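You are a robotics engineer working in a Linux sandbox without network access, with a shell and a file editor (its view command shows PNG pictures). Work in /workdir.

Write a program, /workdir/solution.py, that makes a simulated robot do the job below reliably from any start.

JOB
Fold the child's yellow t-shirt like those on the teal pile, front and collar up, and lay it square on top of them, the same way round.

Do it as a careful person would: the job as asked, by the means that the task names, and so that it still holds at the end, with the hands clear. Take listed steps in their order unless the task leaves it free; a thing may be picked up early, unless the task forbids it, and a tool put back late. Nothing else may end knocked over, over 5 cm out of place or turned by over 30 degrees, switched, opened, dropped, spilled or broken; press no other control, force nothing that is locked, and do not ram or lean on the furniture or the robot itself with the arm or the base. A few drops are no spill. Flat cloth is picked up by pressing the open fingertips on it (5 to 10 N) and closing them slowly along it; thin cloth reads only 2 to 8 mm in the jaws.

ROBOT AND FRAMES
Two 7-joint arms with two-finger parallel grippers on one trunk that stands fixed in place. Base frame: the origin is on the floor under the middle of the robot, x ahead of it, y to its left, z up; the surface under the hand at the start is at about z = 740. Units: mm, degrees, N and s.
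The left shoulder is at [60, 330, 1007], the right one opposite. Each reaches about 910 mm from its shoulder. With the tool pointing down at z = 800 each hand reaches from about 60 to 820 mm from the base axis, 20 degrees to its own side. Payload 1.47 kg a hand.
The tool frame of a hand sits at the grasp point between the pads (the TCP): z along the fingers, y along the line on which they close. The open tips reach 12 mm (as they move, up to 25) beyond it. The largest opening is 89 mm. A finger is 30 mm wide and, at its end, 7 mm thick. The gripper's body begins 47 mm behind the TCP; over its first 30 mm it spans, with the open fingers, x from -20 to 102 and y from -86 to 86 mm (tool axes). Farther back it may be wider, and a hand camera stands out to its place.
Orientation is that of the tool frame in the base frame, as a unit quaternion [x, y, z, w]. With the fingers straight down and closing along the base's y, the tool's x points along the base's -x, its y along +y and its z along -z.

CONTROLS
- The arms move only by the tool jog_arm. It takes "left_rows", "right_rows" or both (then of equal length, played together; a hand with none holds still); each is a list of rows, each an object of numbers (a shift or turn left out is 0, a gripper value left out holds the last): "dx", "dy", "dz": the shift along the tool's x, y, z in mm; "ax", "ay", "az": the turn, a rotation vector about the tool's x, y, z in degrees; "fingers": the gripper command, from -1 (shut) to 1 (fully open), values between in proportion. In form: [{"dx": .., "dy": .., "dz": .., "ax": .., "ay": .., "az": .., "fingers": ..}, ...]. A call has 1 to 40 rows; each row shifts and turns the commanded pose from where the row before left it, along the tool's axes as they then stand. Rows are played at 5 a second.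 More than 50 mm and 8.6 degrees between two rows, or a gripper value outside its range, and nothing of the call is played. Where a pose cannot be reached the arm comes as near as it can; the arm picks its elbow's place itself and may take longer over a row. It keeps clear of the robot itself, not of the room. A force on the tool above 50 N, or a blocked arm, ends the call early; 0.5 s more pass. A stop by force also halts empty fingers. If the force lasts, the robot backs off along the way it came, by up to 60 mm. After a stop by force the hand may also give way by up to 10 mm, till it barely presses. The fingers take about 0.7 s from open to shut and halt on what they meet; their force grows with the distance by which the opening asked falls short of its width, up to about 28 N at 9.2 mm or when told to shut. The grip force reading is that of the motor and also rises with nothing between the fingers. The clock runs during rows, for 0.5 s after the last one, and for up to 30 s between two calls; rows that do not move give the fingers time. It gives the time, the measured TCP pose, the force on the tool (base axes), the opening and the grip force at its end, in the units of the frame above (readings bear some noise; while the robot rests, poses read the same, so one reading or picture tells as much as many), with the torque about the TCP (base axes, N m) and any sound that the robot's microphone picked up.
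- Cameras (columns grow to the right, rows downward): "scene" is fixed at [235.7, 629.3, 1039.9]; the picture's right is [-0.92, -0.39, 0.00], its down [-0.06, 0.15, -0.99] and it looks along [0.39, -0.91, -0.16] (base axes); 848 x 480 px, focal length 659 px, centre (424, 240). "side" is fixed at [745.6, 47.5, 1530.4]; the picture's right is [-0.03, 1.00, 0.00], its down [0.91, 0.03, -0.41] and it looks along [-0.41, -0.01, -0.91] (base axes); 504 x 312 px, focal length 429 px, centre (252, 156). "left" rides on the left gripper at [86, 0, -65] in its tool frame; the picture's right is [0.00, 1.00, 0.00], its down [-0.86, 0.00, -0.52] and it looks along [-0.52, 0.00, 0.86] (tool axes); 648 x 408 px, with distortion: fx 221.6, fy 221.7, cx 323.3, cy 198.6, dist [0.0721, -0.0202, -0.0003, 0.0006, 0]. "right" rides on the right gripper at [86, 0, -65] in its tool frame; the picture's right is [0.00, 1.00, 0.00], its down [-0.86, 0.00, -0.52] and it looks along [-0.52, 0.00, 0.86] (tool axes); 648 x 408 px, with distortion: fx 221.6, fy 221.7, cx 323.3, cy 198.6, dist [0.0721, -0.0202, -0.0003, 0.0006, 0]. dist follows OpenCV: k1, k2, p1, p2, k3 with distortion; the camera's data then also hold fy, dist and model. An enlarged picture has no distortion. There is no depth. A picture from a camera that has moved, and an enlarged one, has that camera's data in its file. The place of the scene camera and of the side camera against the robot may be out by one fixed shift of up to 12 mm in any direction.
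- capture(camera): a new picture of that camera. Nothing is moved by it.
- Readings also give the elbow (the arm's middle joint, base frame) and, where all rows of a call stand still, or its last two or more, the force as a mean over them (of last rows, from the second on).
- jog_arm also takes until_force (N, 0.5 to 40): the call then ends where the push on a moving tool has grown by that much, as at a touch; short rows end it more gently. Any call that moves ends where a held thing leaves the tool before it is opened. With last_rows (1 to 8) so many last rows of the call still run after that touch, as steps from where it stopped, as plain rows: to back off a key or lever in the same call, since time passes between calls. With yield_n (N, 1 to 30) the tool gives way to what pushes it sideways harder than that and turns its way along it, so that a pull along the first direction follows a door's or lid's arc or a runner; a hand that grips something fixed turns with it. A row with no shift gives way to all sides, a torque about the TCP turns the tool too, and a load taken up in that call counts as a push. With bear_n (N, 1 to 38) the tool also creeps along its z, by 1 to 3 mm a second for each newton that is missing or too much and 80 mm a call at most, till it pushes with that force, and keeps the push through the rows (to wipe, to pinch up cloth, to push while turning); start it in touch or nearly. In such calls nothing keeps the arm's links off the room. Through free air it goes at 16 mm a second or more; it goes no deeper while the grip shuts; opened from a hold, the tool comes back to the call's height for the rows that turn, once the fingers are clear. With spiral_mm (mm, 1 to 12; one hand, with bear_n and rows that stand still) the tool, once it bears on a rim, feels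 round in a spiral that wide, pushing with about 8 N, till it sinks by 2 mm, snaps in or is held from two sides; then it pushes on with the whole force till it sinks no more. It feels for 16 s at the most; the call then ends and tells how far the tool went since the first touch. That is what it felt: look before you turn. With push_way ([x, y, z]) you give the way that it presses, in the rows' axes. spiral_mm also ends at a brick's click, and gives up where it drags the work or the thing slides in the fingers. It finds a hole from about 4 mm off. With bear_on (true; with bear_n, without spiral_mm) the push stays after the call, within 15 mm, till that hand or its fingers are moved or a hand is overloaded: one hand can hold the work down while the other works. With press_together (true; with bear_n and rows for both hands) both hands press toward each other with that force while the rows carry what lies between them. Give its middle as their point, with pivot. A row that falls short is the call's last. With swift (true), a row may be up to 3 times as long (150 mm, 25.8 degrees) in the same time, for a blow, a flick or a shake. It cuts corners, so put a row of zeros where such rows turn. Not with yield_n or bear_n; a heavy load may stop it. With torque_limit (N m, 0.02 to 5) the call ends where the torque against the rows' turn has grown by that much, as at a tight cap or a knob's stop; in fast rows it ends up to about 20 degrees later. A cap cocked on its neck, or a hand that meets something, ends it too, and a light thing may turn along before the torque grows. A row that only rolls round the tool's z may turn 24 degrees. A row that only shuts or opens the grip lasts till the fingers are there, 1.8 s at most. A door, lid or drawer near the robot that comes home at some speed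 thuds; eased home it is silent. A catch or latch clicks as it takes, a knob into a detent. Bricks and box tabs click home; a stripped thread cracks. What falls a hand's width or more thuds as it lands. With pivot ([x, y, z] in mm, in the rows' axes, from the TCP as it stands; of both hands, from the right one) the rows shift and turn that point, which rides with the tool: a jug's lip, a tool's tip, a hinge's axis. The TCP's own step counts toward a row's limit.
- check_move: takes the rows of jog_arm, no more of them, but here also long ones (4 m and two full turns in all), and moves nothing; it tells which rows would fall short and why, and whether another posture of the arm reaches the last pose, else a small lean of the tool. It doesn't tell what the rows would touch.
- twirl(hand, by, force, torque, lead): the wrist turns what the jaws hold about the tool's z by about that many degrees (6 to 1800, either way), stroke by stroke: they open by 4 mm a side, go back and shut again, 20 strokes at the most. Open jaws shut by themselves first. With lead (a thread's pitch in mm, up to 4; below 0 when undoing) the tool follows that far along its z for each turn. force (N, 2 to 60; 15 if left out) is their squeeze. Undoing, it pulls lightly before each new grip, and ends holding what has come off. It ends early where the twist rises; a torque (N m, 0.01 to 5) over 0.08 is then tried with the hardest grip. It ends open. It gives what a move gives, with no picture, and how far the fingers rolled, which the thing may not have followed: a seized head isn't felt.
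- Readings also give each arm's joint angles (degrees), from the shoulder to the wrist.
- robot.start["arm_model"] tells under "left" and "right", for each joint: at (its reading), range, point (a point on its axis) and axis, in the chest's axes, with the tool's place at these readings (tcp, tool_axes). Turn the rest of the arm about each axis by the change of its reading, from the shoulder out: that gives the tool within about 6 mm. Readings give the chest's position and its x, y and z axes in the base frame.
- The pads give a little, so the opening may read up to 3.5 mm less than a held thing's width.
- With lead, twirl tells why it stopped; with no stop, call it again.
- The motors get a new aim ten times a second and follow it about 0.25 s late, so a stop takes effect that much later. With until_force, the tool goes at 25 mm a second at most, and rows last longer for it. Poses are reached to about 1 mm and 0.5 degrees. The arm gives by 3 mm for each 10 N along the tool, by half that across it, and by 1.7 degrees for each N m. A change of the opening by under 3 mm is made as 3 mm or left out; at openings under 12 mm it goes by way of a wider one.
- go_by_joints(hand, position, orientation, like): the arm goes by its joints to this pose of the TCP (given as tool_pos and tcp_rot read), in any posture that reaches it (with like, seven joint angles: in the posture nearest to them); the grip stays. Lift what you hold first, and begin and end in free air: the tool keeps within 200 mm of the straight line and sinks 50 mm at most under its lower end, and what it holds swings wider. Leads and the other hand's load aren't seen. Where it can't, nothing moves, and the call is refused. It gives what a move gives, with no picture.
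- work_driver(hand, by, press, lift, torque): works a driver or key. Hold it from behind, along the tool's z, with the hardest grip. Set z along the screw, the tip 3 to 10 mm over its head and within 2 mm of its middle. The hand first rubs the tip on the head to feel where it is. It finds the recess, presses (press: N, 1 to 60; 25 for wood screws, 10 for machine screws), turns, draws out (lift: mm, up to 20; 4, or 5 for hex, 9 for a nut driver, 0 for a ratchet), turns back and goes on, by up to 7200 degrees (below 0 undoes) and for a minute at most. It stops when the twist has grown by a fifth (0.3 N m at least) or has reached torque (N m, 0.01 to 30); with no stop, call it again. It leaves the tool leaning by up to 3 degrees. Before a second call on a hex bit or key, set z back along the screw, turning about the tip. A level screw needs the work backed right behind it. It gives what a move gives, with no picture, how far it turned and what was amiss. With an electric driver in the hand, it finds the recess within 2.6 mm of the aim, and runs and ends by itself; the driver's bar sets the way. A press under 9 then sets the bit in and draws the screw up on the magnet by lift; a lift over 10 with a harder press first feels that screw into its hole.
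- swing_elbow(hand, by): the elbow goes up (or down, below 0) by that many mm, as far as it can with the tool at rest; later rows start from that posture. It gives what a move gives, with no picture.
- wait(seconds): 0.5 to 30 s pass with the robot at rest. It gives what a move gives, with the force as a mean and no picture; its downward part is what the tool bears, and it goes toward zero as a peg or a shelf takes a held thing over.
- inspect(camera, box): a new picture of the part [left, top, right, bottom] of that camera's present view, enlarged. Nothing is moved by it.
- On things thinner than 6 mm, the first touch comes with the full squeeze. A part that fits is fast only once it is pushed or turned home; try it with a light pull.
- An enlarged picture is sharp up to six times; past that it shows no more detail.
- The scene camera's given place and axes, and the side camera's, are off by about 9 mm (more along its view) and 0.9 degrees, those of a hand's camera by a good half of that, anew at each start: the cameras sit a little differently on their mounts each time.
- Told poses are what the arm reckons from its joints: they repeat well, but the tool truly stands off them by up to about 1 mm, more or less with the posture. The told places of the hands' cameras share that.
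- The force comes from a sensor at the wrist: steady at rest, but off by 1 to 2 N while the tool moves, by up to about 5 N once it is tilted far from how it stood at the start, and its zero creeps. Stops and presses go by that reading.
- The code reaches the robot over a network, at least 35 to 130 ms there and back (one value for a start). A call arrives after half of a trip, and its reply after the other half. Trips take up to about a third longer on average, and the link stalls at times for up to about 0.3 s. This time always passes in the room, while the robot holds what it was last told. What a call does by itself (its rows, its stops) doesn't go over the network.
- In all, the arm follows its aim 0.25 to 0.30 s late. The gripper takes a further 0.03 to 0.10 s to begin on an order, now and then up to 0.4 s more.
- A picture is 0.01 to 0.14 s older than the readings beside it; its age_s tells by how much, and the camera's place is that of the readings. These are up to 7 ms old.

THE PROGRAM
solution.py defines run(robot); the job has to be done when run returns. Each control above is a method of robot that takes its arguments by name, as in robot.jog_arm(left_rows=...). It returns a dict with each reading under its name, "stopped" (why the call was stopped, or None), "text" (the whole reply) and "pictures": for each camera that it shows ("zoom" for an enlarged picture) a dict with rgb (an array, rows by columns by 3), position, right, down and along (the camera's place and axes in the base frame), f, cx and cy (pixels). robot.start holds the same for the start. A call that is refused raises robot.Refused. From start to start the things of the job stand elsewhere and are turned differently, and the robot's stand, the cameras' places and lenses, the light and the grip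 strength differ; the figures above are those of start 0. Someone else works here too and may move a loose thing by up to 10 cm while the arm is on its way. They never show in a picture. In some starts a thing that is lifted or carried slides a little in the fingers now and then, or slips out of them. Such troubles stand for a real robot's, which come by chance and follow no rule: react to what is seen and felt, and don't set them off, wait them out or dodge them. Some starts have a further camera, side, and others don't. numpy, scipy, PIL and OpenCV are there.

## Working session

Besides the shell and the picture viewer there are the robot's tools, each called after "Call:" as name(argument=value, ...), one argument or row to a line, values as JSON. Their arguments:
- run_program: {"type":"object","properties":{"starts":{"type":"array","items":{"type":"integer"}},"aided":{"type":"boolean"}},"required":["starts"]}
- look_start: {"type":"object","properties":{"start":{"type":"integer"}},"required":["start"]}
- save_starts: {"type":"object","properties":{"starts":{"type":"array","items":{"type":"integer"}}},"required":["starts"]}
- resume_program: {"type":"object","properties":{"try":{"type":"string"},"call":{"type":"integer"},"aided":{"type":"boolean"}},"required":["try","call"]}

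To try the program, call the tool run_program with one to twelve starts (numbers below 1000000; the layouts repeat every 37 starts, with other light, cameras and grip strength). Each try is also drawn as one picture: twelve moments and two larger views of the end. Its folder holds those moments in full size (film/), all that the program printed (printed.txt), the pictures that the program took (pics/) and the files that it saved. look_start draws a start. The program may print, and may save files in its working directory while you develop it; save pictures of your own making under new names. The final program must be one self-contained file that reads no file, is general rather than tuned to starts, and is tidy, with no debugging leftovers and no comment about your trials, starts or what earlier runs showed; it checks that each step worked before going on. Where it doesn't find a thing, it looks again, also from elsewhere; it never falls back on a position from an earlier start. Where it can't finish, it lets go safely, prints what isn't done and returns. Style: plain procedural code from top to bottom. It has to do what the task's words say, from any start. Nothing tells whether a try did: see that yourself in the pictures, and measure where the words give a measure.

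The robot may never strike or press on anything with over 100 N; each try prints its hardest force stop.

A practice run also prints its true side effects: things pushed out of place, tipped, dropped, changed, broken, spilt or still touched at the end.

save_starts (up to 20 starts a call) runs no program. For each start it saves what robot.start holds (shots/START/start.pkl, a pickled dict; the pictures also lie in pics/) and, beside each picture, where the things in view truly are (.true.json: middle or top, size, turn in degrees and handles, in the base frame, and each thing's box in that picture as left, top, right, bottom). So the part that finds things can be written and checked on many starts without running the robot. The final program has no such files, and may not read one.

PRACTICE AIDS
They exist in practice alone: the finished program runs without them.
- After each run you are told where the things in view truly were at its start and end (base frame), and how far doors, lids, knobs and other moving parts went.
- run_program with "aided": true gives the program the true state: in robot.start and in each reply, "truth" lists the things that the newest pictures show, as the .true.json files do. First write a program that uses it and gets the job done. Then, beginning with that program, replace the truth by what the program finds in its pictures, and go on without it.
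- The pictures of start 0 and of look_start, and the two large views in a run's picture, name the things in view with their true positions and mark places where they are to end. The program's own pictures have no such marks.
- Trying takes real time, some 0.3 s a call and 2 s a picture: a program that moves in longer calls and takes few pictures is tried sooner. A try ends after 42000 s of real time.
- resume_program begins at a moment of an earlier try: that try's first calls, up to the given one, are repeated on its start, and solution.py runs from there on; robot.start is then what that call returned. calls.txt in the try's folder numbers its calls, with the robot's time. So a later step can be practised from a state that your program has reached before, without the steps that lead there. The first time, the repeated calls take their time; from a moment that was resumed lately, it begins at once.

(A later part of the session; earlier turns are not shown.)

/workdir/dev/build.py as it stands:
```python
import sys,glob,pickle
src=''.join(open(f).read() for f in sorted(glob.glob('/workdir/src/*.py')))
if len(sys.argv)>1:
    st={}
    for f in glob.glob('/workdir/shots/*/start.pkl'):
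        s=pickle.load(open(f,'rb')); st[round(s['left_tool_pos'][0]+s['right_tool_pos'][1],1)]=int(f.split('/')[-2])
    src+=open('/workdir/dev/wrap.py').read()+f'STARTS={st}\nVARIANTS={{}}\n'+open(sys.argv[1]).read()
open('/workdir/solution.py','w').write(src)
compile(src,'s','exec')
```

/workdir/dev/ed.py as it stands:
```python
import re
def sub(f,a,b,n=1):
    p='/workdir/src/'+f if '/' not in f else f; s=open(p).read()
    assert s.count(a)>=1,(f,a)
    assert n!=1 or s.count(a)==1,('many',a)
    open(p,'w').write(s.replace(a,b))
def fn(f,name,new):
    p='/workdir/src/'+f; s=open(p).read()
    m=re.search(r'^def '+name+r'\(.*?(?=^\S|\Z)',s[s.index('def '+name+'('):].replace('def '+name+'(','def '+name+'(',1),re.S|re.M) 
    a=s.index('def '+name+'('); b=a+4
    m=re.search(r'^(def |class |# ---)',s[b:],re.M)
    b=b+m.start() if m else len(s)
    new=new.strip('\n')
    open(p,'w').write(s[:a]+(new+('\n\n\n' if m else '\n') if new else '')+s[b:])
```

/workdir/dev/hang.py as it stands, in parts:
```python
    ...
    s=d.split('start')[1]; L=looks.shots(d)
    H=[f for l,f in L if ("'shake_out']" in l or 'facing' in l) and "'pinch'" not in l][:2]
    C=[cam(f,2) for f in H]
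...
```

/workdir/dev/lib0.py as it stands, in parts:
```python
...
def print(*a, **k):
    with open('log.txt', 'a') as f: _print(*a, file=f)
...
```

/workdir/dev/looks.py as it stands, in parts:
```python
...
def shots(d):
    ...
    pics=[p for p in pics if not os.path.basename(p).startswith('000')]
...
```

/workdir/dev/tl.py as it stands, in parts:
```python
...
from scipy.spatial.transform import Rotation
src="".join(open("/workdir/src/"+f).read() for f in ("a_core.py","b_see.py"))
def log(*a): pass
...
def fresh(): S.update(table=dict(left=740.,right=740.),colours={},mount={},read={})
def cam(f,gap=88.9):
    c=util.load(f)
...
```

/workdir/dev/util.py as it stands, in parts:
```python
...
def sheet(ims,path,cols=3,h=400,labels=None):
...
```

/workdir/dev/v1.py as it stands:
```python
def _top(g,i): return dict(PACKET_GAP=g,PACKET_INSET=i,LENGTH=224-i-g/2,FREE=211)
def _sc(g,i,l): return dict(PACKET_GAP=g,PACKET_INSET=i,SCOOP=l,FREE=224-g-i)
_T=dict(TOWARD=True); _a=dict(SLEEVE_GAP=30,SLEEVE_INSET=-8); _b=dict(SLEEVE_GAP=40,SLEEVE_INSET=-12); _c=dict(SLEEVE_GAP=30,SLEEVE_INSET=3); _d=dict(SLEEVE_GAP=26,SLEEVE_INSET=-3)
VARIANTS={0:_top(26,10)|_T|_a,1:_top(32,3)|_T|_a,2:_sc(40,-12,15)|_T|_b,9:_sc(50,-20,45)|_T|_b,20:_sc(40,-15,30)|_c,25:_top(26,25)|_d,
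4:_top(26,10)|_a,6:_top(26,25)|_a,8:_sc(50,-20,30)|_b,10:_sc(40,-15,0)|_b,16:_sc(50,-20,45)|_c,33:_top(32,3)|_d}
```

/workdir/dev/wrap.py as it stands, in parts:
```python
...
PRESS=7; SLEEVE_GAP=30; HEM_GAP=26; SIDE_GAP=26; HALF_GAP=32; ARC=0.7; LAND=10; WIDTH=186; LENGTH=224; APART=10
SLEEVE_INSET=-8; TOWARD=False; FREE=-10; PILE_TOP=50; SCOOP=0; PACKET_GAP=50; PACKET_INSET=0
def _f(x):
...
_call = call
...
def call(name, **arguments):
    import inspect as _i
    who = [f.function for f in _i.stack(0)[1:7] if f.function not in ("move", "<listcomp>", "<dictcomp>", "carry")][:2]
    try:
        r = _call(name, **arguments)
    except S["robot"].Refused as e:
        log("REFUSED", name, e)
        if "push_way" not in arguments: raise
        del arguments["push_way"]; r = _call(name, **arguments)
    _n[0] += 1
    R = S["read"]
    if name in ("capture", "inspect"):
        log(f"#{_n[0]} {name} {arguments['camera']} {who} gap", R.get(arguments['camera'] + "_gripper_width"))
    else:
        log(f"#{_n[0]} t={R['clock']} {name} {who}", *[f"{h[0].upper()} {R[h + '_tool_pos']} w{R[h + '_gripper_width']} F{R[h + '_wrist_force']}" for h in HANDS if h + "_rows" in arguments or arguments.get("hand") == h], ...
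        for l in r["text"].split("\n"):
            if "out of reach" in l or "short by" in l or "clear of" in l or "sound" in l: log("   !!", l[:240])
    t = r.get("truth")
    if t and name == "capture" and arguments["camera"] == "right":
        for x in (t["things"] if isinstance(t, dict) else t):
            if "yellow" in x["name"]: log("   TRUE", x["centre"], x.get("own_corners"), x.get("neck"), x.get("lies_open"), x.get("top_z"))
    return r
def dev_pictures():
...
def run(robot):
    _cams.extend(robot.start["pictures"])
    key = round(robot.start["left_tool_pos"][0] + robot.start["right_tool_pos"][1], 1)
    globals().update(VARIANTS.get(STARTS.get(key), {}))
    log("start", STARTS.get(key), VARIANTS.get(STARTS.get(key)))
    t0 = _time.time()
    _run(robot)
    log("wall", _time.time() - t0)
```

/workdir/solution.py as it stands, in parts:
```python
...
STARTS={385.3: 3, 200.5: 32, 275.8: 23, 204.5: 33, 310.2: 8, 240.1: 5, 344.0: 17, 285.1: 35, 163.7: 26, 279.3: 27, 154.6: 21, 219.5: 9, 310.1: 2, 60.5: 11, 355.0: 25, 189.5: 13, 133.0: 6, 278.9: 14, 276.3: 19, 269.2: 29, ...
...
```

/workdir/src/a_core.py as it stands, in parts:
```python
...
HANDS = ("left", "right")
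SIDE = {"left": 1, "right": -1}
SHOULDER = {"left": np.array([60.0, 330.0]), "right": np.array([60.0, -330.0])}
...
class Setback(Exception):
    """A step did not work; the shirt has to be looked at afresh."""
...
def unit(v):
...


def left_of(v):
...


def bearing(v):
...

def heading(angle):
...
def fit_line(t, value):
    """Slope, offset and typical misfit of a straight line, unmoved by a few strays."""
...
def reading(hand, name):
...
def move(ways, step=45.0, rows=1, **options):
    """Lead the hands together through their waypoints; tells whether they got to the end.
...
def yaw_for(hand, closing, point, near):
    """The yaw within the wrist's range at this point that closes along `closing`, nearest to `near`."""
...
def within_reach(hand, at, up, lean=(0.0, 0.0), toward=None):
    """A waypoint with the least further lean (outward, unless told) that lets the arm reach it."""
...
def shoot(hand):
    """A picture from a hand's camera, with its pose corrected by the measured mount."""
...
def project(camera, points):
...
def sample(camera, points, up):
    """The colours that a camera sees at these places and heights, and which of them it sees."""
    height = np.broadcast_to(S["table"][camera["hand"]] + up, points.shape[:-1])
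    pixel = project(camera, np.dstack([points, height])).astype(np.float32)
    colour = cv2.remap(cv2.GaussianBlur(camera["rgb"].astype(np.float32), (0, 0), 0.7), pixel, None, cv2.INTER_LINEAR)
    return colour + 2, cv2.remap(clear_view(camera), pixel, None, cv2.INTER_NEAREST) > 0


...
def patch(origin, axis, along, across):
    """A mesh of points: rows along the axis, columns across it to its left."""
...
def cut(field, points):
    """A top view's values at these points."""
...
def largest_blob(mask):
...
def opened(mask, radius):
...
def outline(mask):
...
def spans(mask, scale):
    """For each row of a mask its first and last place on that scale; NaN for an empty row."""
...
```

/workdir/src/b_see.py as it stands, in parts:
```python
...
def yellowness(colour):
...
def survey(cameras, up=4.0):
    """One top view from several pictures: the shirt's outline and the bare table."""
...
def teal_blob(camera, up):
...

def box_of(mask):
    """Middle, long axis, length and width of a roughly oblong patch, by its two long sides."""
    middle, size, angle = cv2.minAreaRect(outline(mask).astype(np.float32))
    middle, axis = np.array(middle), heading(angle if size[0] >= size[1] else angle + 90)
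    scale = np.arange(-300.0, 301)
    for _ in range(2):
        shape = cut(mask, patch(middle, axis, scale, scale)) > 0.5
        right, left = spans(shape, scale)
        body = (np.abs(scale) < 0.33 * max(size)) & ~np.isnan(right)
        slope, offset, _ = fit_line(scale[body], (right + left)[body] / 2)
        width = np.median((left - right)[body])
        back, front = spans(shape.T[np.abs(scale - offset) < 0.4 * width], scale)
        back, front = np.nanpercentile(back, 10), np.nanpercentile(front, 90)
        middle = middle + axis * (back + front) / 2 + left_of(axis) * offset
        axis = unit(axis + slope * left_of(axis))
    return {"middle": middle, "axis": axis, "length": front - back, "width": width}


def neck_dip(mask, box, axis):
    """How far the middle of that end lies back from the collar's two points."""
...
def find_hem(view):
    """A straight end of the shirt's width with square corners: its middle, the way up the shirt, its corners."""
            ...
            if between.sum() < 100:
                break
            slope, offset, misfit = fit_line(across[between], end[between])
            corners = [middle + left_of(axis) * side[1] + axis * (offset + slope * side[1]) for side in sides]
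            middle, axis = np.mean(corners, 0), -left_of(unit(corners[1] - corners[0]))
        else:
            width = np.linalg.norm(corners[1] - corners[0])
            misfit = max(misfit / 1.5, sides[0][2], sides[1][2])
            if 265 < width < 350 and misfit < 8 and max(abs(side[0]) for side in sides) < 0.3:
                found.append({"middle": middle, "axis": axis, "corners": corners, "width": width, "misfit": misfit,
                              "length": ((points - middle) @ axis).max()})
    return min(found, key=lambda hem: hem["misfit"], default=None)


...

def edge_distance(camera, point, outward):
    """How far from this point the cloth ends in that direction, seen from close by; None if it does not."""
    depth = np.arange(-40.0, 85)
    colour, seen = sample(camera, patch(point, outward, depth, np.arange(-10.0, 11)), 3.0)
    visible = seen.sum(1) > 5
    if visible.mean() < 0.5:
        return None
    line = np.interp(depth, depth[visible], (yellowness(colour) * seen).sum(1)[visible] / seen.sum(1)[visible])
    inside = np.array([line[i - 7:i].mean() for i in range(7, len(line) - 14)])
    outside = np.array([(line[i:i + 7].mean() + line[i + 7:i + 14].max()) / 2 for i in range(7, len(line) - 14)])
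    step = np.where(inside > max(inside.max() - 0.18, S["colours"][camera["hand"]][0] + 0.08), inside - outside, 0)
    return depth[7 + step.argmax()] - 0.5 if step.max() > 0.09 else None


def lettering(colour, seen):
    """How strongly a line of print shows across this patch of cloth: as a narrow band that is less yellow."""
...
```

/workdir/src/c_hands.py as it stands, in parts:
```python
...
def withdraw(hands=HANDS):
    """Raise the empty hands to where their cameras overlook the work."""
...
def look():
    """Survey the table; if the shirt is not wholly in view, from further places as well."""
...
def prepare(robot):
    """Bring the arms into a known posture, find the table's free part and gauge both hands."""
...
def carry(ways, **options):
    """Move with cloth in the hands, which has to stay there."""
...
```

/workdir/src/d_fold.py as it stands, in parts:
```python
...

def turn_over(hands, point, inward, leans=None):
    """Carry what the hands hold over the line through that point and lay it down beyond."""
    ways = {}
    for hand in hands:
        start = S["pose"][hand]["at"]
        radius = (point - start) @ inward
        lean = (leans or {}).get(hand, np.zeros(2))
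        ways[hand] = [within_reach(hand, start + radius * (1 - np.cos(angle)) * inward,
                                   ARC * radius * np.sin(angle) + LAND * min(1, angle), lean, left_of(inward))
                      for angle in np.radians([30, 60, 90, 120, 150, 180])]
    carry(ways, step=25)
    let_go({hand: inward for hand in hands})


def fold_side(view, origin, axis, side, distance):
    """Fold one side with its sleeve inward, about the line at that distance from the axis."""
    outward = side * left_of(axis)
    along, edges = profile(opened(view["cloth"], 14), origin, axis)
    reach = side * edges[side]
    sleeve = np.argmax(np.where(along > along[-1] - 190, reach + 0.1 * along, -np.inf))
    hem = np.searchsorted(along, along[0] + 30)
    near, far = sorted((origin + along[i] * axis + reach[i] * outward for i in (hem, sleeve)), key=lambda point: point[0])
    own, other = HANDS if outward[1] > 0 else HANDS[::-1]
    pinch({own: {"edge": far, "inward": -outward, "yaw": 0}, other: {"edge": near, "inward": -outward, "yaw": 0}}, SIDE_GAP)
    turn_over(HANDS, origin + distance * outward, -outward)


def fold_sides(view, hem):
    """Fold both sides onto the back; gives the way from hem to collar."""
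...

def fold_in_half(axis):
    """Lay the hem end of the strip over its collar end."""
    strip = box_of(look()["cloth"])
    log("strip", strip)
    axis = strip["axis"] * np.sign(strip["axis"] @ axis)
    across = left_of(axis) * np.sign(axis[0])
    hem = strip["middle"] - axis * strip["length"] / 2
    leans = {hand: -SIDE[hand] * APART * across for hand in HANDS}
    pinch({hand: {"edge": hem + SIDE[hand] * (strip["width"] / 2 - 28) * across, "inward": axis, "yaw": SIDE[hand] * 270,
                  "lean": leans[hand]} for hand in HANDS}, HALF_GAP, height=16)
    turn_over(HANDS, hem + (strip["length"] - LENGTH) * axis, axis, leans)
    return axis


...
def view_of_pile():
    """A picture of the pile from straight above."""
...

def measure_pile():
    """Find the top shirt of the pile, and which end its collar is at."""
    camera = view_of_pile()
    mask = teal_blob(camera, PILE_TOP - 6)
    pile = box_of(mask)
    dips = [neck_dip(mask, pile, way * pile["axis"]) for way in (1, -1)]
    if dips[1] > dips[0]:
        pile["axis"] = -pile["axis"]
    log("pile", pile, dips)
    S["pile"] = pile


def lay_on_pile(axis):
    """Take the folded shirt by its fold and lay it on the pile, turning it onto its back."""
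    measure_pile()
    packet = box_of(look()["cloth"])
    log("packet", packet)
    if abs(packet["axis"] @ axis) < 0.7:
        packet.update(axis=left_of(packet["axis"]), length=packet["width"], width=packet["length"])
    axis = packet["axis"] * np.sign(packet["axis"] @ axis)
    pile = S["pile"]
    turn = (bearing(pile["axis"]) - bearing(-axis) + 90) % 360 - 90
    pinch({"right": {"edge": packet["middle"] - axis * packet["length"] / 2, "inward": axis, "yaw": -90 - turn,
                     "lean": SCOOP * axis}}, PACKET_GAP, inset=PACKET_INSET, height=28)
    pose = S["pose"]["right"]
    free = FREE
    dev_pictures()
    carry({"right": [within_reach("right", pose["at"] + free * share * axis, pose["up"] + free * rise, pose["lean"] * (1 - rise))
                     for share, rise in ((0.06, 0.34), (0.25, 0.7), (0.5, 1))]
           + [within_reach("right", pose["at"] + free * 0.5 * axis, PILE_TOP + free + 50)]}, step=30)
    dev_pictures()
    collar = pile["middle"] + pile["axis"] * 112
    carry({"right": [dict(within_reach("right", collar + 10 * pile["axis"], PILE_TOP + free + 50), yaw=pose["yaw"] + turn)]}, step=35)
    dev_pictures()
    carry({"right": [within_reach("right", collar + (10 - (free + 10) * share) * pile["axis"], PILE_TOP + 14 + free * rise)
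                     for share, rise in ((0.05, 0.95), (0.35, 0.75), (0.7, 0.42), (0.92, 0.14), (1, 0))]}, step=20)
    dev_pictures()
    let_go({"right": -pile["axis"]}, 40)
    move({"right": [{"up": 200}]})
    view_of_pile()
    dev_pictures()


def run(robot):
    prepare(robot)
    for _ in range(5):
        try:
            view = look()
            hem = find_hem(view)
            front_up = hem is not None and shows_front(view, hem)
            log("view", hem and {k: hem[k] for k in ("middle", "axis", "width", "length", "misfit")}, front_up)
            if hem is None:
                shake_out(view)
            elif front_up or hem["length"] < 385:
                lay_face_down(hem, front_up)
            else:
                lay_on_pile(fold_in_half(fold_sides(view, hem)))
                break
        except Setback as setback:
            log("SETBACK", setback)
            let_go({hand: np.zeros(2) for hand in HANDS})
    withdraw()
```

View /workdir/view/a.png

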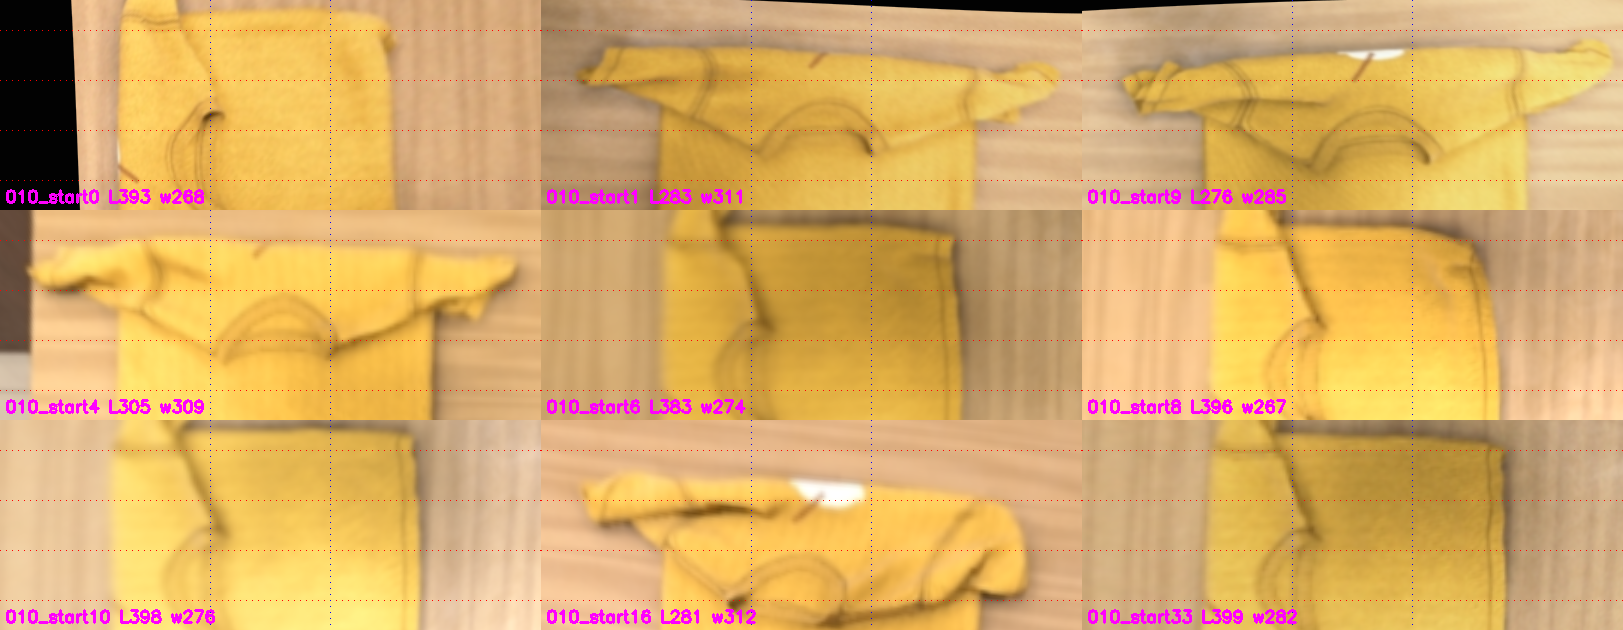

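```bash
cd /workdir && cp -r src src_v1 && python - <<'E'
import sys;sys.path.insert(0,'dev')
from ed import *
sub('b_see.py','''            if 265 < width < 350 and misfit < 8 and max(abs(side[0]) for side in sides) < 0.3:
                found.append({"middle": middle, "axis": axis, "corners": corners, "width": width, "misfit": misfit,
                              "length": ((points - middle) @ axis).max()})''','''            extent = (points - middle) @ axis
            if 265 < width < 350 and misfit < 10 and max(abs(side[0]) for side in sides) < 0.35 and extent.min() > -30:
                found.append({"middle": middle, "axis": axis, "corners": corners, "width": width, "misfit": misfit,
                              "length": extent.max()})''')
sub('b_see.py','''def edge_distance(''','''def find_flap(view, hem):
    """Where the shoulders lie doubled over the back: the fold, the way up the shirt and the collar's two points."""
    origin, axis = hem["middle"], hem["axis"]
    along, across = np.arange(0.0, 420), np.arange(-220.0, 221)
    shape = cut(view["cloth"], patch(origin, axis, along, across)) > 0.5
    right, left = spans(shape[50:170], across)
    centre = np.nanmedian(right + left) / 2
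    inner = np.abs(across - centre) < 120
    slope, offset, _ = fit_line(across[inner], np.nan_to_num(spans(shape.T[inner], along)[1]))
    fold = origin + (offset + slope * centre) * axis + centre * left_of(axis)
    axis = unit(axis - slope * left_of(axis))
    points = []
    for side in (1, -1):
        shoulder = side * unit(left_of(axis) + side * 0.47 * axis)
        depth = np.arange(-150.0, -69)
        lines = fold + side * 58 * left_of(axis) + depth[:, None, None] * axis + np.arange(4.0, 80)[None, :, None] * shoulder
        shade = 0
        for camera in view["cameras"]:
            light = cv2.blur(np.log(sample(camera, lines, 10.0)[0].sum(2)), (25, 1))
            shade = shade + (np.minimum(light[:-14], light[14:]) - light[7:-7]).clip(0).mean(1)
        points.append(fold + side * 58 * left_of(axis) + depth[7 + shade.argmax()] * axis)
        log("flap", depth[7 + shade.argmax()], shade.max())
    return fold, axis, points


def edge_distance(''')
E
cat > dev/flap.py <<'E'
import sys;sys.path.insert(0,'dev')
import tl
from tl import *
import looks
tl.log=lambda *a: print(*[round(float(x),3) for x in a[1:]],end='  ')
ims=[];labs=[]
for d in sys.argv[1:]:
    d='runs/'+d; L=looks.shots(d)
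    i=next(i for i,(l,f) in enumerate(L) if "'shake_out']" in l)
    F=[f for l,f in L[i:] if "'look']" in l][:2]
    fresh(); C=[cam(f) for f in F]; v=survey(C); hem=find_hem(v)
    if hem is None: print(d,'no hem'); continue
    fold,ax,pts=find_flap(v,hem); print(d,round(hem['misfit'],1))
    P=patch(fold,ax,np.arange(20.,-160,-1),np.arange(200.,-201,-1))
    im=sample(C[1],P,10)[0].clip(0,255).astype(np.uint8).copy()
    for p in pts: cv2.circle(im,(int(200-(p-fold)@left_of(ax)),int(20-(p-fold)@ax)),2,(0,0,255),-1)
    ims.append(im); labs.append(d[5:]+' L%.0f w%.0f'%(hem['length'],hem['width']))
util.sheet(ims,'view/a.png',4,180,labs)
E
python dev/flap.py 010_start{0,1,2,9,4,6,8,10,16,33,20} 009_start{4,6,8,10,33}
```

```text
-84.0 0.109  -110.0 0.07  runs/010_start0 2.0
-105.0 0.096  -98.0 0.114  runs/010_start1 2.8
-100.0 0.056  -121.0 0.083  runs/010_start2 2.3
-97.0 0.048  -109.0 0.096  runs/010_start9 3.7
-112.0 0.102  -112.0 0.29  runs/010_start4 2.7
-112.0 0.098  -108.0 0.098  runs/010_start6 3.5
-103.0 0.055  -114.0 0.218  runs/010_start8 4.6
-112.0 0.07  -105.0 0.196  runs/010_start10 2.0
-135.0 0.098  -136.0 0.109  runs/010_start16 2.7
-112.0 0.124  -101.0 0.141  runs/010_start33 2.3
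runs/010_start20 no hemTraceback (most recent call last):
  File "/workdir/dev/flap.py", line 9, in <module>
    i=next(i for i,(l,f) in enumerate(L) if "'shake_out']" in l)
StopIteration
```

View /workdir/view/a.png

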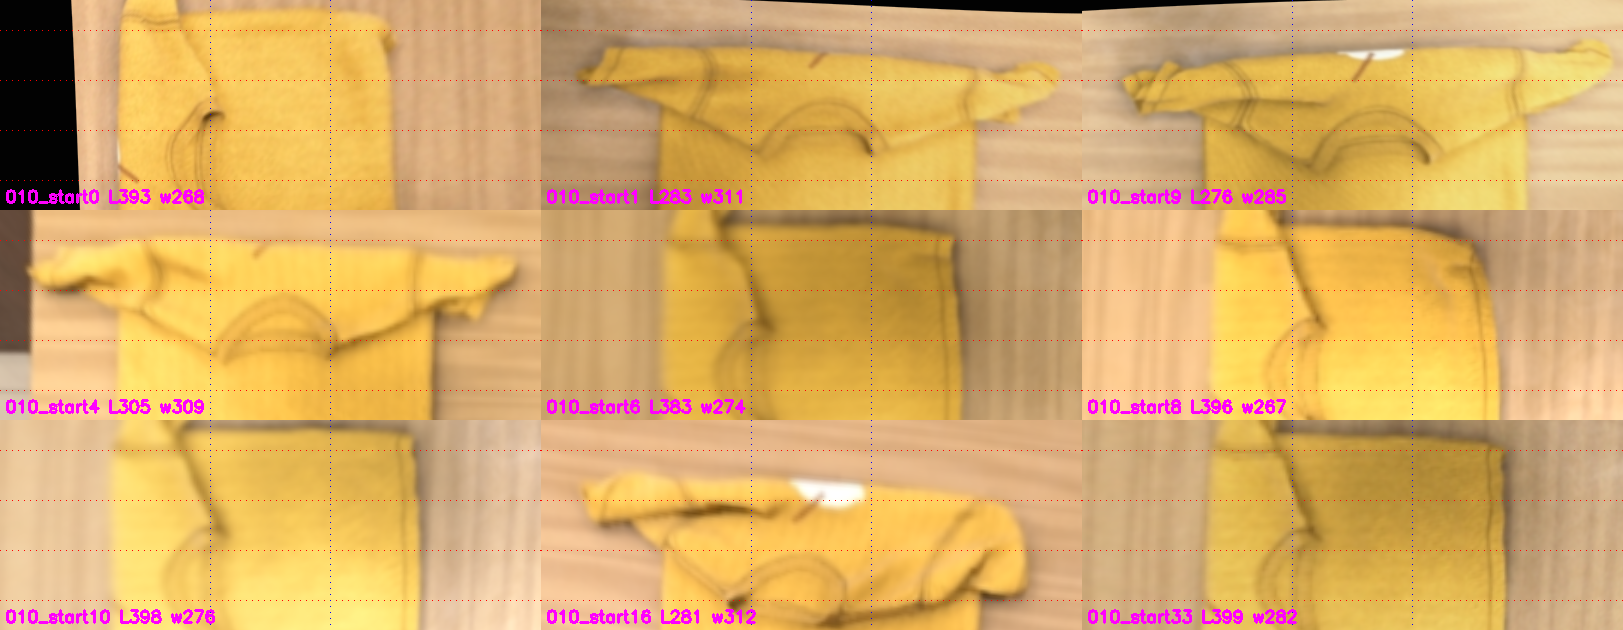

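```bash
cd /workdir && python - <<'E'
import sys;sys.path.insert(0,'dev')
from ed import *
# --- core: sample any 3D points
sub('a_core.py','''    pixel = project(camera, np.dstack([points, height])).astype(np.float32)
''','''    pixel = project(camera, np.dstack([points, height])).astype(np.float32)
''')
# --- hands
fn('c_hands.py','pinch','''
def pinch(grips, gap, inset=3.0, height=10.0, gather=True, outlined=True):
    """Pinch up the cloth's edge.

    A grip gives a point on the edge, the way inward, the wished yaw and perhaps a lean. Where the
    edge is outlined against the table, its place is checked from close by before it is taken.
    With `gather` the inner finger stands still, so that the cloth is not drawn outward.
    """
    ways, places, hover = {}, {}, height + 55
    for hand, grip in grips.items():
        place = places[hand] = grip["edge"] + (gap / 2 + inset) * grip["inward"]
        yaw, lean = yaw_for(hand, grip["inward"], place, grip["yaw"]), grip.get("lean", np.zeros(2))
        crosses = len(grips) > 1 and SIDE[hand] * place[1] < -60
        before = (np.array([place[0], 0.0]), hover + 10) if crosses else (place, 150)
        ways[hand] = [{"yaw": yaw - np.clip(yaw - S["pose"][hand]["yaw"], -40, 40), "lean": np.zeros(2)},
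                      dict(within_reach(hand, *before, lean), yaw=yaw, gap=gap), within_reach(hand, place, hover, lean)]
    if not move(ways):
        raise Setback("the edge is out of reach")
    for hand, grip in grips.items():
        camera = shoot(hand)
        for outward, wanted in [(-grip["inward"], gap / 2 + inset)] * outlined + grip.get("beside", []):
            distance = edge_distance(camera, places[hand], outward)
            log("snap", hand, distance, wanted)
            if distance is None or abs(distance - wanted) > 25:
                raise Setback("the edge is not where it was seen")
            places[hand] = places[hand] + (distance - wanted) * outward
        level = left_of(grip["inward"]) if abs(unit(places[hand] - SHOULDER[hand]) @ grip["inward"]) < 0.75 else None
        low = within_reach(hand, places[hand], height, grip.get("lean", np.zeros(2)), level)
        low["up"] += 15 * np.sin(np.radians(np.linalg.norm(low["lean"])))
        ways[hand] = [dict(low, up=low["up"] + 10), low]
    if not move(ways):
        raise Setback("something is in the way of the fingers")
    for hand, grip in grips.items():
        shut = {"at": places[hand] + gather * gap / 2 * grip["inward"], "gap": 0, "rows": 6}
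        ways[hand] = [{"rows": 5 + int(height / 4)}, shut, {"rows": 2}]
    move(ways, bear_n=PRESS)
    if min(reading(hand, "gripper_width") for hand in grips) < 1.0:
        raise Setback("the fingers closed on nothing")
''')
fn('c_hands.py','let_go','''
def let_go(onward, gap=34.0, sweep=0.0):
    """Open the fingers, drawing them a little onward, and lift them off the cloth."""
    ways = {}
    for hand, way in onward.items():
        pose = S["pose"][hand]
        up = pose["up"] + gap / 2 * np.sin(np.radians(abs(pose["lean"] @ way)))
        ways[hand] = [{"at": pose["at"] + 8 * way, "up": up, "gap": gap, "rows": 3}, {"at": pose["at"] + (12 + sweep) * way, "rows": 2},
                      within_reach(hand, pose["at"] + (16 + sweep) * way - 0.7 * pose["lean"] @ way * way, up + 40, pose["lean"])]
    move(ways, step=20)
''')
fn('c_hands.py','hang_up','''
def abreast(middle, half, angle, up, leans=None):
    """Waypoints with the left hand on that bearing from the middle and the right one opposite."""
    across = S["pose"]["left"]["at"] - S["pose"]["right"]["at"]
    turn = (angle - bearing(across) + 180) % 360 - 180
    return {hand: dict(within_reach(hand, middle + SIDE[hand] * half * heading(angle), up, leans[hand] if leans else np.zeros(2)),
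                       yaw=S["pose"][hand]["yaw"] + turn) for hand in HANDS}


def in_turn(*stages):
    return {hand: [stage[hand] for stage in stages] for hand in HANDS}


def span():
    """The middle between the hands, half their distance and the left one's bearing from there."""
    left, right = S["pose"]["left"]["at"], S["pose"]["right"]["at"]
    return (left + right) / 2, np.linalg.norm(left - right) / 2, bearing(left - right)
''')
fn('c_hands.py','drape','')
fn('c_hands.py','lay_face_down','')
fn('c_hands.py','shake_out','''
def hang_by(ends):
    """Take the shirt by these two points, hang it up and stretch it between the hands."""
    inward = unit(ends[1] - ends[0])
    yaw = 90 - bearing(-inward) if inward[0] < 0.8 else -90
    pinch({hand: {"edge": end, "inward": SIDE[hand] * inward, "yaw": SIDE[hand] * 180 - yaw}
           for hand, end in zip(HANDS, ends)}, SLEEVE_GAP, inset=SLEEVE_INSET, height=16, gather=False)
    middle, half, angle = span()
    aloft = np.array([S["near"] + 200, S["line"]])
    carry(in_turn(abreast(middle, half, angle, 40), abreast(aloft, min(half, 190), 90, 440)))
    carry(in_turn(abreast(aloft, 270, 90, 440)), step=10, until_force=2.5)


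def faces_robot():
    """Whether the hanging shirt turns its print to the robot; the cameras are on the other side."""
    middle, half, angle = span()
    carry(in_turn(abreast(middle, half - 8, angle, 440, {hand: -SIDE[hand] * 28 * heading(angle) for hand in HANDS})))
    down, across = np.meshgrid(np.arange(20.0, 170), np.arange(-60.0, 61), indexing="ij")
    chest = middle + across[..., None] * heading(angle)
    strength = [lettering(*sample(shoot(hand), chest, 440 - down)) for hand in HANDS]
    log("hanging print", strength)
    return not SWAP


def change_hands():
    """Put the hanging shirt down turned by a quarter, and take each of its ends with the other hand."""
    middle = np.array([S["near"] + 235, S["line"]])
    carry(in_turn(abreast(middle, 215, 45, 380), *[abreast(middle + [0, y], 205, 0, up) for y, up in ((80, 330), (-50, 40), (-60, 7))]))
    let_go({hand: SIDE[hand] * heading(0) for hand in HANDS})
    points = outline(largest_blob(opened(look()["cloth"], 12)))
    ends = [points[np.argmax(way * points[:, 0] - 0.3 * np.abs(points[:, 1] - middle[1] + 60))] for way in (-1, 1)]
    hang_by(ends)


def spread(view):
    """Stretch the shirt between the two points that lie farthest apart and lay it on its front, hem away."""
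    points = outline(largest_blob(opened(view["cloth"], 12)))
    apart = np.linalg.norm(points[:, None] - points, axis=-1)
    hang_by(sorted(points[list(np.unravel_index(apart.argmax(), apart.shape))], key=lambda point: -point[1]))
    half = span()[1] - 5
    if not faces_robot():
        change_hands()
        half = span()[1] - 5
    end = np.array([S["near"] + 140, S["line"]])
    path = ((TRAVEL - 10, 400), (TRAVEL, 335), (TRAVEL / 2 + 25, 185), (28, 30), (0, 7))
    carry(in_turn(*[abreast(end + [x, 0], half, 90, up) for x, up in path]), step=40)
    let_go({hand: SIDE[hand] * heading(90) for hand in HANDS})
''')
fn('d_fold.py','turn_over','''
def turn_over(point, inward, land, tilt=0.0, sweep=0.0, upto=180, arc=0.7):
    """Carry what the hands hold over the line through that point and lay it down beyond."""
    ways = {}
    for hand in HANDS:
        start, lean = S["pose"][hand]["at"], S["pose"][hand]["lean"]
        lean = lean if np.linalg.norm(lean) < 13 else np.zeros(2)
        radius = (point - start) @ inward
        ways[hand] = [within_reach(hand, start + radius * (1 - np.cos(angle)) * inward,
                                   arc * radius * np.sin(angle) + land * min(1, angle + 0.3),
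                                   lean - tilt * angle / np.radians(upto) * inward, left_of(inward))
                      for angle in np.radians(np.linspace(30, upto, 6))]
    carry(ways, step=25)
    let_go({hand: inward for hand in HANDS}, sweep=sweep)


def side_by_side(places, inward):
    """Grips for hands that work close together: cameras outward and wrists leaning apart."""
    places = sorted(places, key=lambda place: -place[1])
    across = left_of(inward) * np.sign(inward[0])
    return {hand: {"edge": place, "inward": inward, "yaw": SIDE[hand] * 270, "lean": -SIDE[hand] * APART * across}
            for hand, place in zip(HANDS, places)}


def unfold_collar(view, hem):
    """Turn the shoulders, which lie doubled over the back, out flat."""
    fold, axis, points = find_flap(view, hem)
    pinch(side_by_side([point + 8 * unit(point - np.mean(points, 0)) for point in points], axis), 26, inset=FLAP_INSET, height=18, outlined=False)
    turn_over(fold + OVER * axis, axis, **UNFOLD)
''')
sub('d_fold.py','''    own, other = HANDS if outward[1] > 0 else HANDS[::-1]
''','''    own, other = HANDS if (outward[1] > 0) == OWN_FAR else HANDS[::-1]
''')
sub('d_fold.py','turn_over(HANDS, origin + distance * outward, -outward)','turn_over(origin + distance * outward, -outward, **SIDE_TURN)')
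fn('d_fold.py','fold_in_half','''
def fold_in_half(axis):
    """Lay the hem end of the strip over its collar end."""
    strip = box_of(look()["cloth"])
    log("strip", strip)
    axis = strip["axis"] * np.sign(strip["axis"] @ axis)
    hem = strip["middle"] - axis * strip["length"] / 2
    pinch(side_by_side([hem + side * (strip["width"] / 2 - 28) * left_of(axis) for side in (1, -1)], axis), HALF_GAP, height=16)
    turn_over(hem + (strip["length"] - LENGTH + PACKET_INSET + PACKET_GAP / 2) * axis, axis, **HALF_TURN)
    return axis
''')
sub('b_see.py','def box_of(','''def board_edge(camera, pile):
    """Where the pale board under the pile ends on the left (y)."""
    out = np.arange(pile["width"] / 2, pile["width"] / 2 + 90)
    colour, _ = sample(camera, patch(pile["middle"], heading(90), out, np.arange(-60.0, 61)), 8.0)
    wood = np.median(yellowness(colour), 1) > 0.6 * S["colours"][camera["hand"]][0]
    return pile["middle"][1] + out[wood.argmax()]


def box_of(''')
fn('d_fold.py','measure_pile','''
def measure_pile():
    """Find the top shirt of the pile, which end its collar is at, and the board's left edge."""
    camera = view_of_pile()
    mask = teal_blob(camera, PILE_TOP - 6)
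    pile = box_of(mask)
    dips = [neck_dip(mask, pile, way * pile["axis"]) for way in (1, -1)]
    if dips[1] > dips[0]:
        pile["axis"] = -pile["axis"]
    pile["board"] = board_edge(camera, pile)
    log("pile", pile, dips)
    S["pile"] = pile


def push_board(start, end):
    """Slide the board along y with the sides of the right hand's fingers."""
    x, yaw = S["pile"]["middle"][0], -270 if end > start else -90
    back = np.sign(start - end)
    move({"right": [{"at": np.array([x, start + 25 * back]), "up": 200, "yaw": yaw, "gap": 46, "lean": np.zeros(2)}, {"up": 25}]})
    move({"right": [{"up": 2}]}, step=6)
    move({"right": [{"at": np.array([x, end])}]}, step=PUSH_STEP)
    move({"right": [{"at": np.array([x, end + 20 * back]), "up": 8}, {"up": 200}]})
''')
fn('d_fold.py','lay_on_pile','''
def lay_on_pile(axis):
    """Take the folded shirt by its fold and lay it on the pile, turning it onto its back."""
    withdraw()
    measure_pile()
    home = S["pile"]["board"]
    half = home - S["pile"]["middle"][1] + 15
    push_board(S["pile"]["middle"][1] - half - 10, -270 - half)
    S["pile"]["middle"][1] = -270
    measure_pile()
    packet = box_of(look()["cloth"])
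    log("packet", packet)
    if abs(packet["axis"] @ axis) < 0.7:
        packet.update(axis=left_of(packet["axis"]), length=packet["width"], width=packet["length"])
    axis = packet["axis"] * np.sign(packet["axis"] @ axis)
    pile = S["pile"]
    fold = packet["middle"] - axis * packet["length"] / 2
    grips = side_by_side([fold + side * (packet["width"] / 2 - EDGE) * left_of(axis) for side in (1, -1)], axis)
    pinch(grips, PACKET_GAP, inset=PACKET_INSET, height=30)
    leans = {hand: grips[hand]["lean"] for hand in HANDS}
    middle, half, angle = span()
    free, up = FREE, S["pose"]["right"]["up"]
    carry(in_turn(*[abreast(middle + free * share * axis, half, angle, up + free * rise, leans)
                    for share, rise in ((0.06, 0.34), (0.25, 0.7), (0.5, 1), (0.5, 1.4))]), step=30)
    dev_pictures()
    collar, angle = pile["middle"] + pile["axis"] * 112, bearing(pile["axis"]) + 90
    carry(in_turn(abreast(collar + DRAG * pile["axis"], half, angle, PILE_TOP + free + 60, leans)), step=35)
    dev_pictures()
    carry(in_turn(*[abreast(collar + (DRAG - (free + DRAG) * share) * pile["axis"], half, angle, PILE_TOP + 16 + free * rise, leans)
                    for share, rise in ((0.08, 0.95), (0.35, 0.75), (0.7, 0.42), (0.92, 0.14), (1, 0))]), step=20)
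    let_go({hand: -pile["axis"] for hand in HANDS})
    withdraw()
    view_of_pile()
    dev_pictures()
    push_board(pile["board"] + 25, home + 20)
    S["pile"]["middle"][1] += home - pile["board"]
    view_of_pile()
''')
fn('d_fold.py','run','''
def run(robot):
    prepare(robot)
    for _ in range(5):
        try:
            view = look()
            hem = find_hem(view)
            log("view", hem and {k: hem[k] for k in ("middle", "axis", "width", "length", "misfit")})
            if hem is None:
                if "spread" in S:
                    break
                S["spread"] = True
                spread(view)
            elif hem["length"] < 340:
                unfold_collar(view, hem)
            else:
                lay_on_pile(fold_in_half(fold_sides(view, hem)))
                break
        except Setback as setback:
            log("SETBACK", setback)
            let_go({hand: np.zeros(2) for hand in HANDS})
    withdraw()
''')
s=open('dev/wrap.py').read()
s=s.replace('SLEEVE_INSET=-8; TOWARD=False; FREE=-10; PILE_TOP=50; SCOOP=0; PACKET_GAP=50; PACKET_INSET=0',
'SLEEVE_INSET=-8; FREE=211; PILE_TOP=50; PACKET_GAP=26; PACKET_INSET=15; SWAP=False; TRAVEL=410; FLAP_INSET=10; OVER=8; UNFOLD=dict(land=10); SIDE_TURN=dict(land=14); HALF_TURN=dict(land=20); OWN_FAR=True; PUSH_STEP=14; EDGE=28; DRAG=15')
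s=s.replace('''        if "push_way" not in arguments: raise
        del arguments["push_way"]; r = _call(name, **arguments)
''','''        raise
''')
s=s.replace('''    t0 = _time.time()''','''    if STARTS.get(key) in (4,5,6,8,10,11,15,16,17,18,22,24,26,27,28,29,33,36): globals()["SWAP"] = True
    t0 = _time.time()''')
open('dev/wrap.py','w').write(s)
open('dev/v1.py','w').write('''
D=dict
VARIANTS={
0:D(UNFOLD=D(land=9,sweep=55),SIDE_TURN=D(land=16,sweep=40),HALF_TURN=D(land=26,sweep=40),PACKET_INSET=15),
1:D(UNFOLD=D(land=14,sweep=55),SIDE_TURN=D(land=14,tilt=35),HALF_TURN=D(land=22,tilt=35),PACKET_INSET=3,PACKET_GAP=32,OWN_FAR=False),
2:D(UNFOLD=D(land=10,upto=145,arc=0.95),SIDE_TURN=D(land=14,upto=150,arc=0.9),HALF_TURN=D(land=20),PACKET_INSET=25,OWN_FAR=False),
9:D(UNFOLD=D(land=10,tilt=40),SIDE_TURN=D(land=14),HALF_TURN=D(land=20),PACKET_INSET=15,OWN_FAR=False,OVER=15),
20:D(UNFOLD=D(land=10,tilt=30,sweep=40),SIDE_TURN=D(land=16,tilt=30,sweep=30),HALF_TURN=D(land=26,tilt=30,sweep=30),PACKET_INSET=8,TRAVEL=440),
25:D(UNFOLD=D(land=10),SIDE_TURN=D(land=14),HALF_TURN=D(land=20),PACKET_INSET=25,EDGE=40,TRAVEL=440,OVER=15),
4:D(UNFOLD=D(land=9,sweep=55),SIDE_TURN=D(land=20,sweep=40),HALF_TURN=D(land=20),PACKET_INSET=15,OWN_FAR=False),
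6:D(UNFOLD=D(land=12,sweep=55),SIDE_TURN=D(land=14),HALF_TURN=D(land=20),PACKET_INSET=3,PACKET_GAP=32,FLAP_INSET=4),
8:D(UNFOLD=D(land=10,tilt=30,upto=150,arc=0.95),SIDE_TURN=D(land=14,tilt=35),HALF_TURN=D(land=20),PACKET_INSET=25,OWN_FAR=False),
16:D(UNFOLD=D(land=7,sweep=55),SIDE_TURN=D(land=14),HALF_TURN=D(land=20),PACKET_INSET=15,FLAP_INSET=4),
}
''')
E
python dev/build.py dev/v1.py && cat > dev/dry.py <<'E'
# kinematic dry run with a fake robot, to catch exceptions and wrist-range trouble
import sys,numpy as np
g={}; exec(open('/workdir/solution.py').read(),g)
S=g['S']
from scipy.spatial.transform import Rotation as R
for near in (196,298):
    S.update(near=near,line=0.,table=dict(left=740.,right=740.),pose={h:None for h in g['HANDS']})
    for h in g['HANDS']: S['pose'][h]=dict(g['lookout'](h),at=np.array([near+200,g['SIDE'][h]*245.]),yaw=g['SIDE'][h]*180.)
    for a in [((near+235,0),215,45,380),((near+235,80),205,0,330),((near+235,-60),205,0,7),((near+550,0),240,90,335),((near+540,0),240,90,400),((near+340,-270),65,90,320)]:
        w=g['abreast'](np.array(a[0],float),*a[1:]); print(near,a,{h:(w[h]['lean'].round(),round(w[h]['yaw'])) for h in w})
E
python dev/dry.py; grep -n "yaw = 90 -" -A2 src/c_hands.py
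```

```text
196 ((431, 0), 215, 45, 380) {'left': (array([0., 0.]), 135), 'right': (array([0., 0.]), -225)}
196 ((431, 80), 205, 0, 330) {'left': (array([ 3., -1.]), 90), 'right': (array([0., 0.]), -270)}
196 ((431, -60), 205, 0, 7) {'left': (array([0., 0.]), 90), 'right': (array([0., 0.]), -270)}
196 ((746, 0), 240, 90, 335) {'left': (array([16., -2.]), 180), 'right': (array([16.,  2.]), -180)}
196 ((736, 0), 240, 90, 400) {'left': (array([21., -3.]), 180), 'right': (array([21.,  3.]), -180)}
196 ((536, -270), 65, 90, 320) {'left': (array([ 13., -14.]), 180), 'right': (array([0., 0.]), -180)}
298 ((533, 0), 215, 45, 380) {'left': (array([13., -4.]), 135), 'right': (array([0., 0.]), -225)}
298 ((533, 80), 205, 0, 330) {'left': (array([20., -7.]), 90), 'right': (array([0., 0.]), -270)}
298 ((533, -60), 205, 0, 7) {'left': (array([16., -9.]), 90), 'right': (array([0., 0.]), -270)}
298 ((848, 0), 240, 90, 335) {'left': (array([35., -4.]), 180), 'right': (array([35.,  4.]), -180)}
298 ((838, 0), 240, 90, 400) {'left': (array([40., -5.]), 180), 'right': (array([40.,  5.]), -180)}
298 ((638, -270), 65, 90, 320) {'left': (array([ 24., -22.]), 180), 'right': (array([0., 0.]), -180)}
168:    yaw = 90 - bearing(-inward) if inward[0] < 0.8 else -90
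169-    pinch({hand: {"edge": end, "inward": SIDE[hand] * inward, "yaw": SIDE[hand] * 180 - yaw}
170-           for hand, end in zip(HANDS, ends)}, SLEEVE_GAP, inset=SLEEVE_INSET, height=16, gather=False)
```

```bash
cd /workdir && python - <<'E'
import sys;sys.path.insert(0,'dev')
from ed import *
sub('c_hands.py','    yaw = 90 - bearing(-inward) if inward[0] < 0.8 else -90\n','    turn = (270 - bearing(-inward)) % 360 - 180\n')
sub('c_hands.py','SIDE[hand] * 180 - yaw}','SIDE[hand] * 180 - turn}')
E
python dev/build.py dev/v1.py && python -m pyflakes solution.py 2>/dev/null | head
```

```text
(no output)
```

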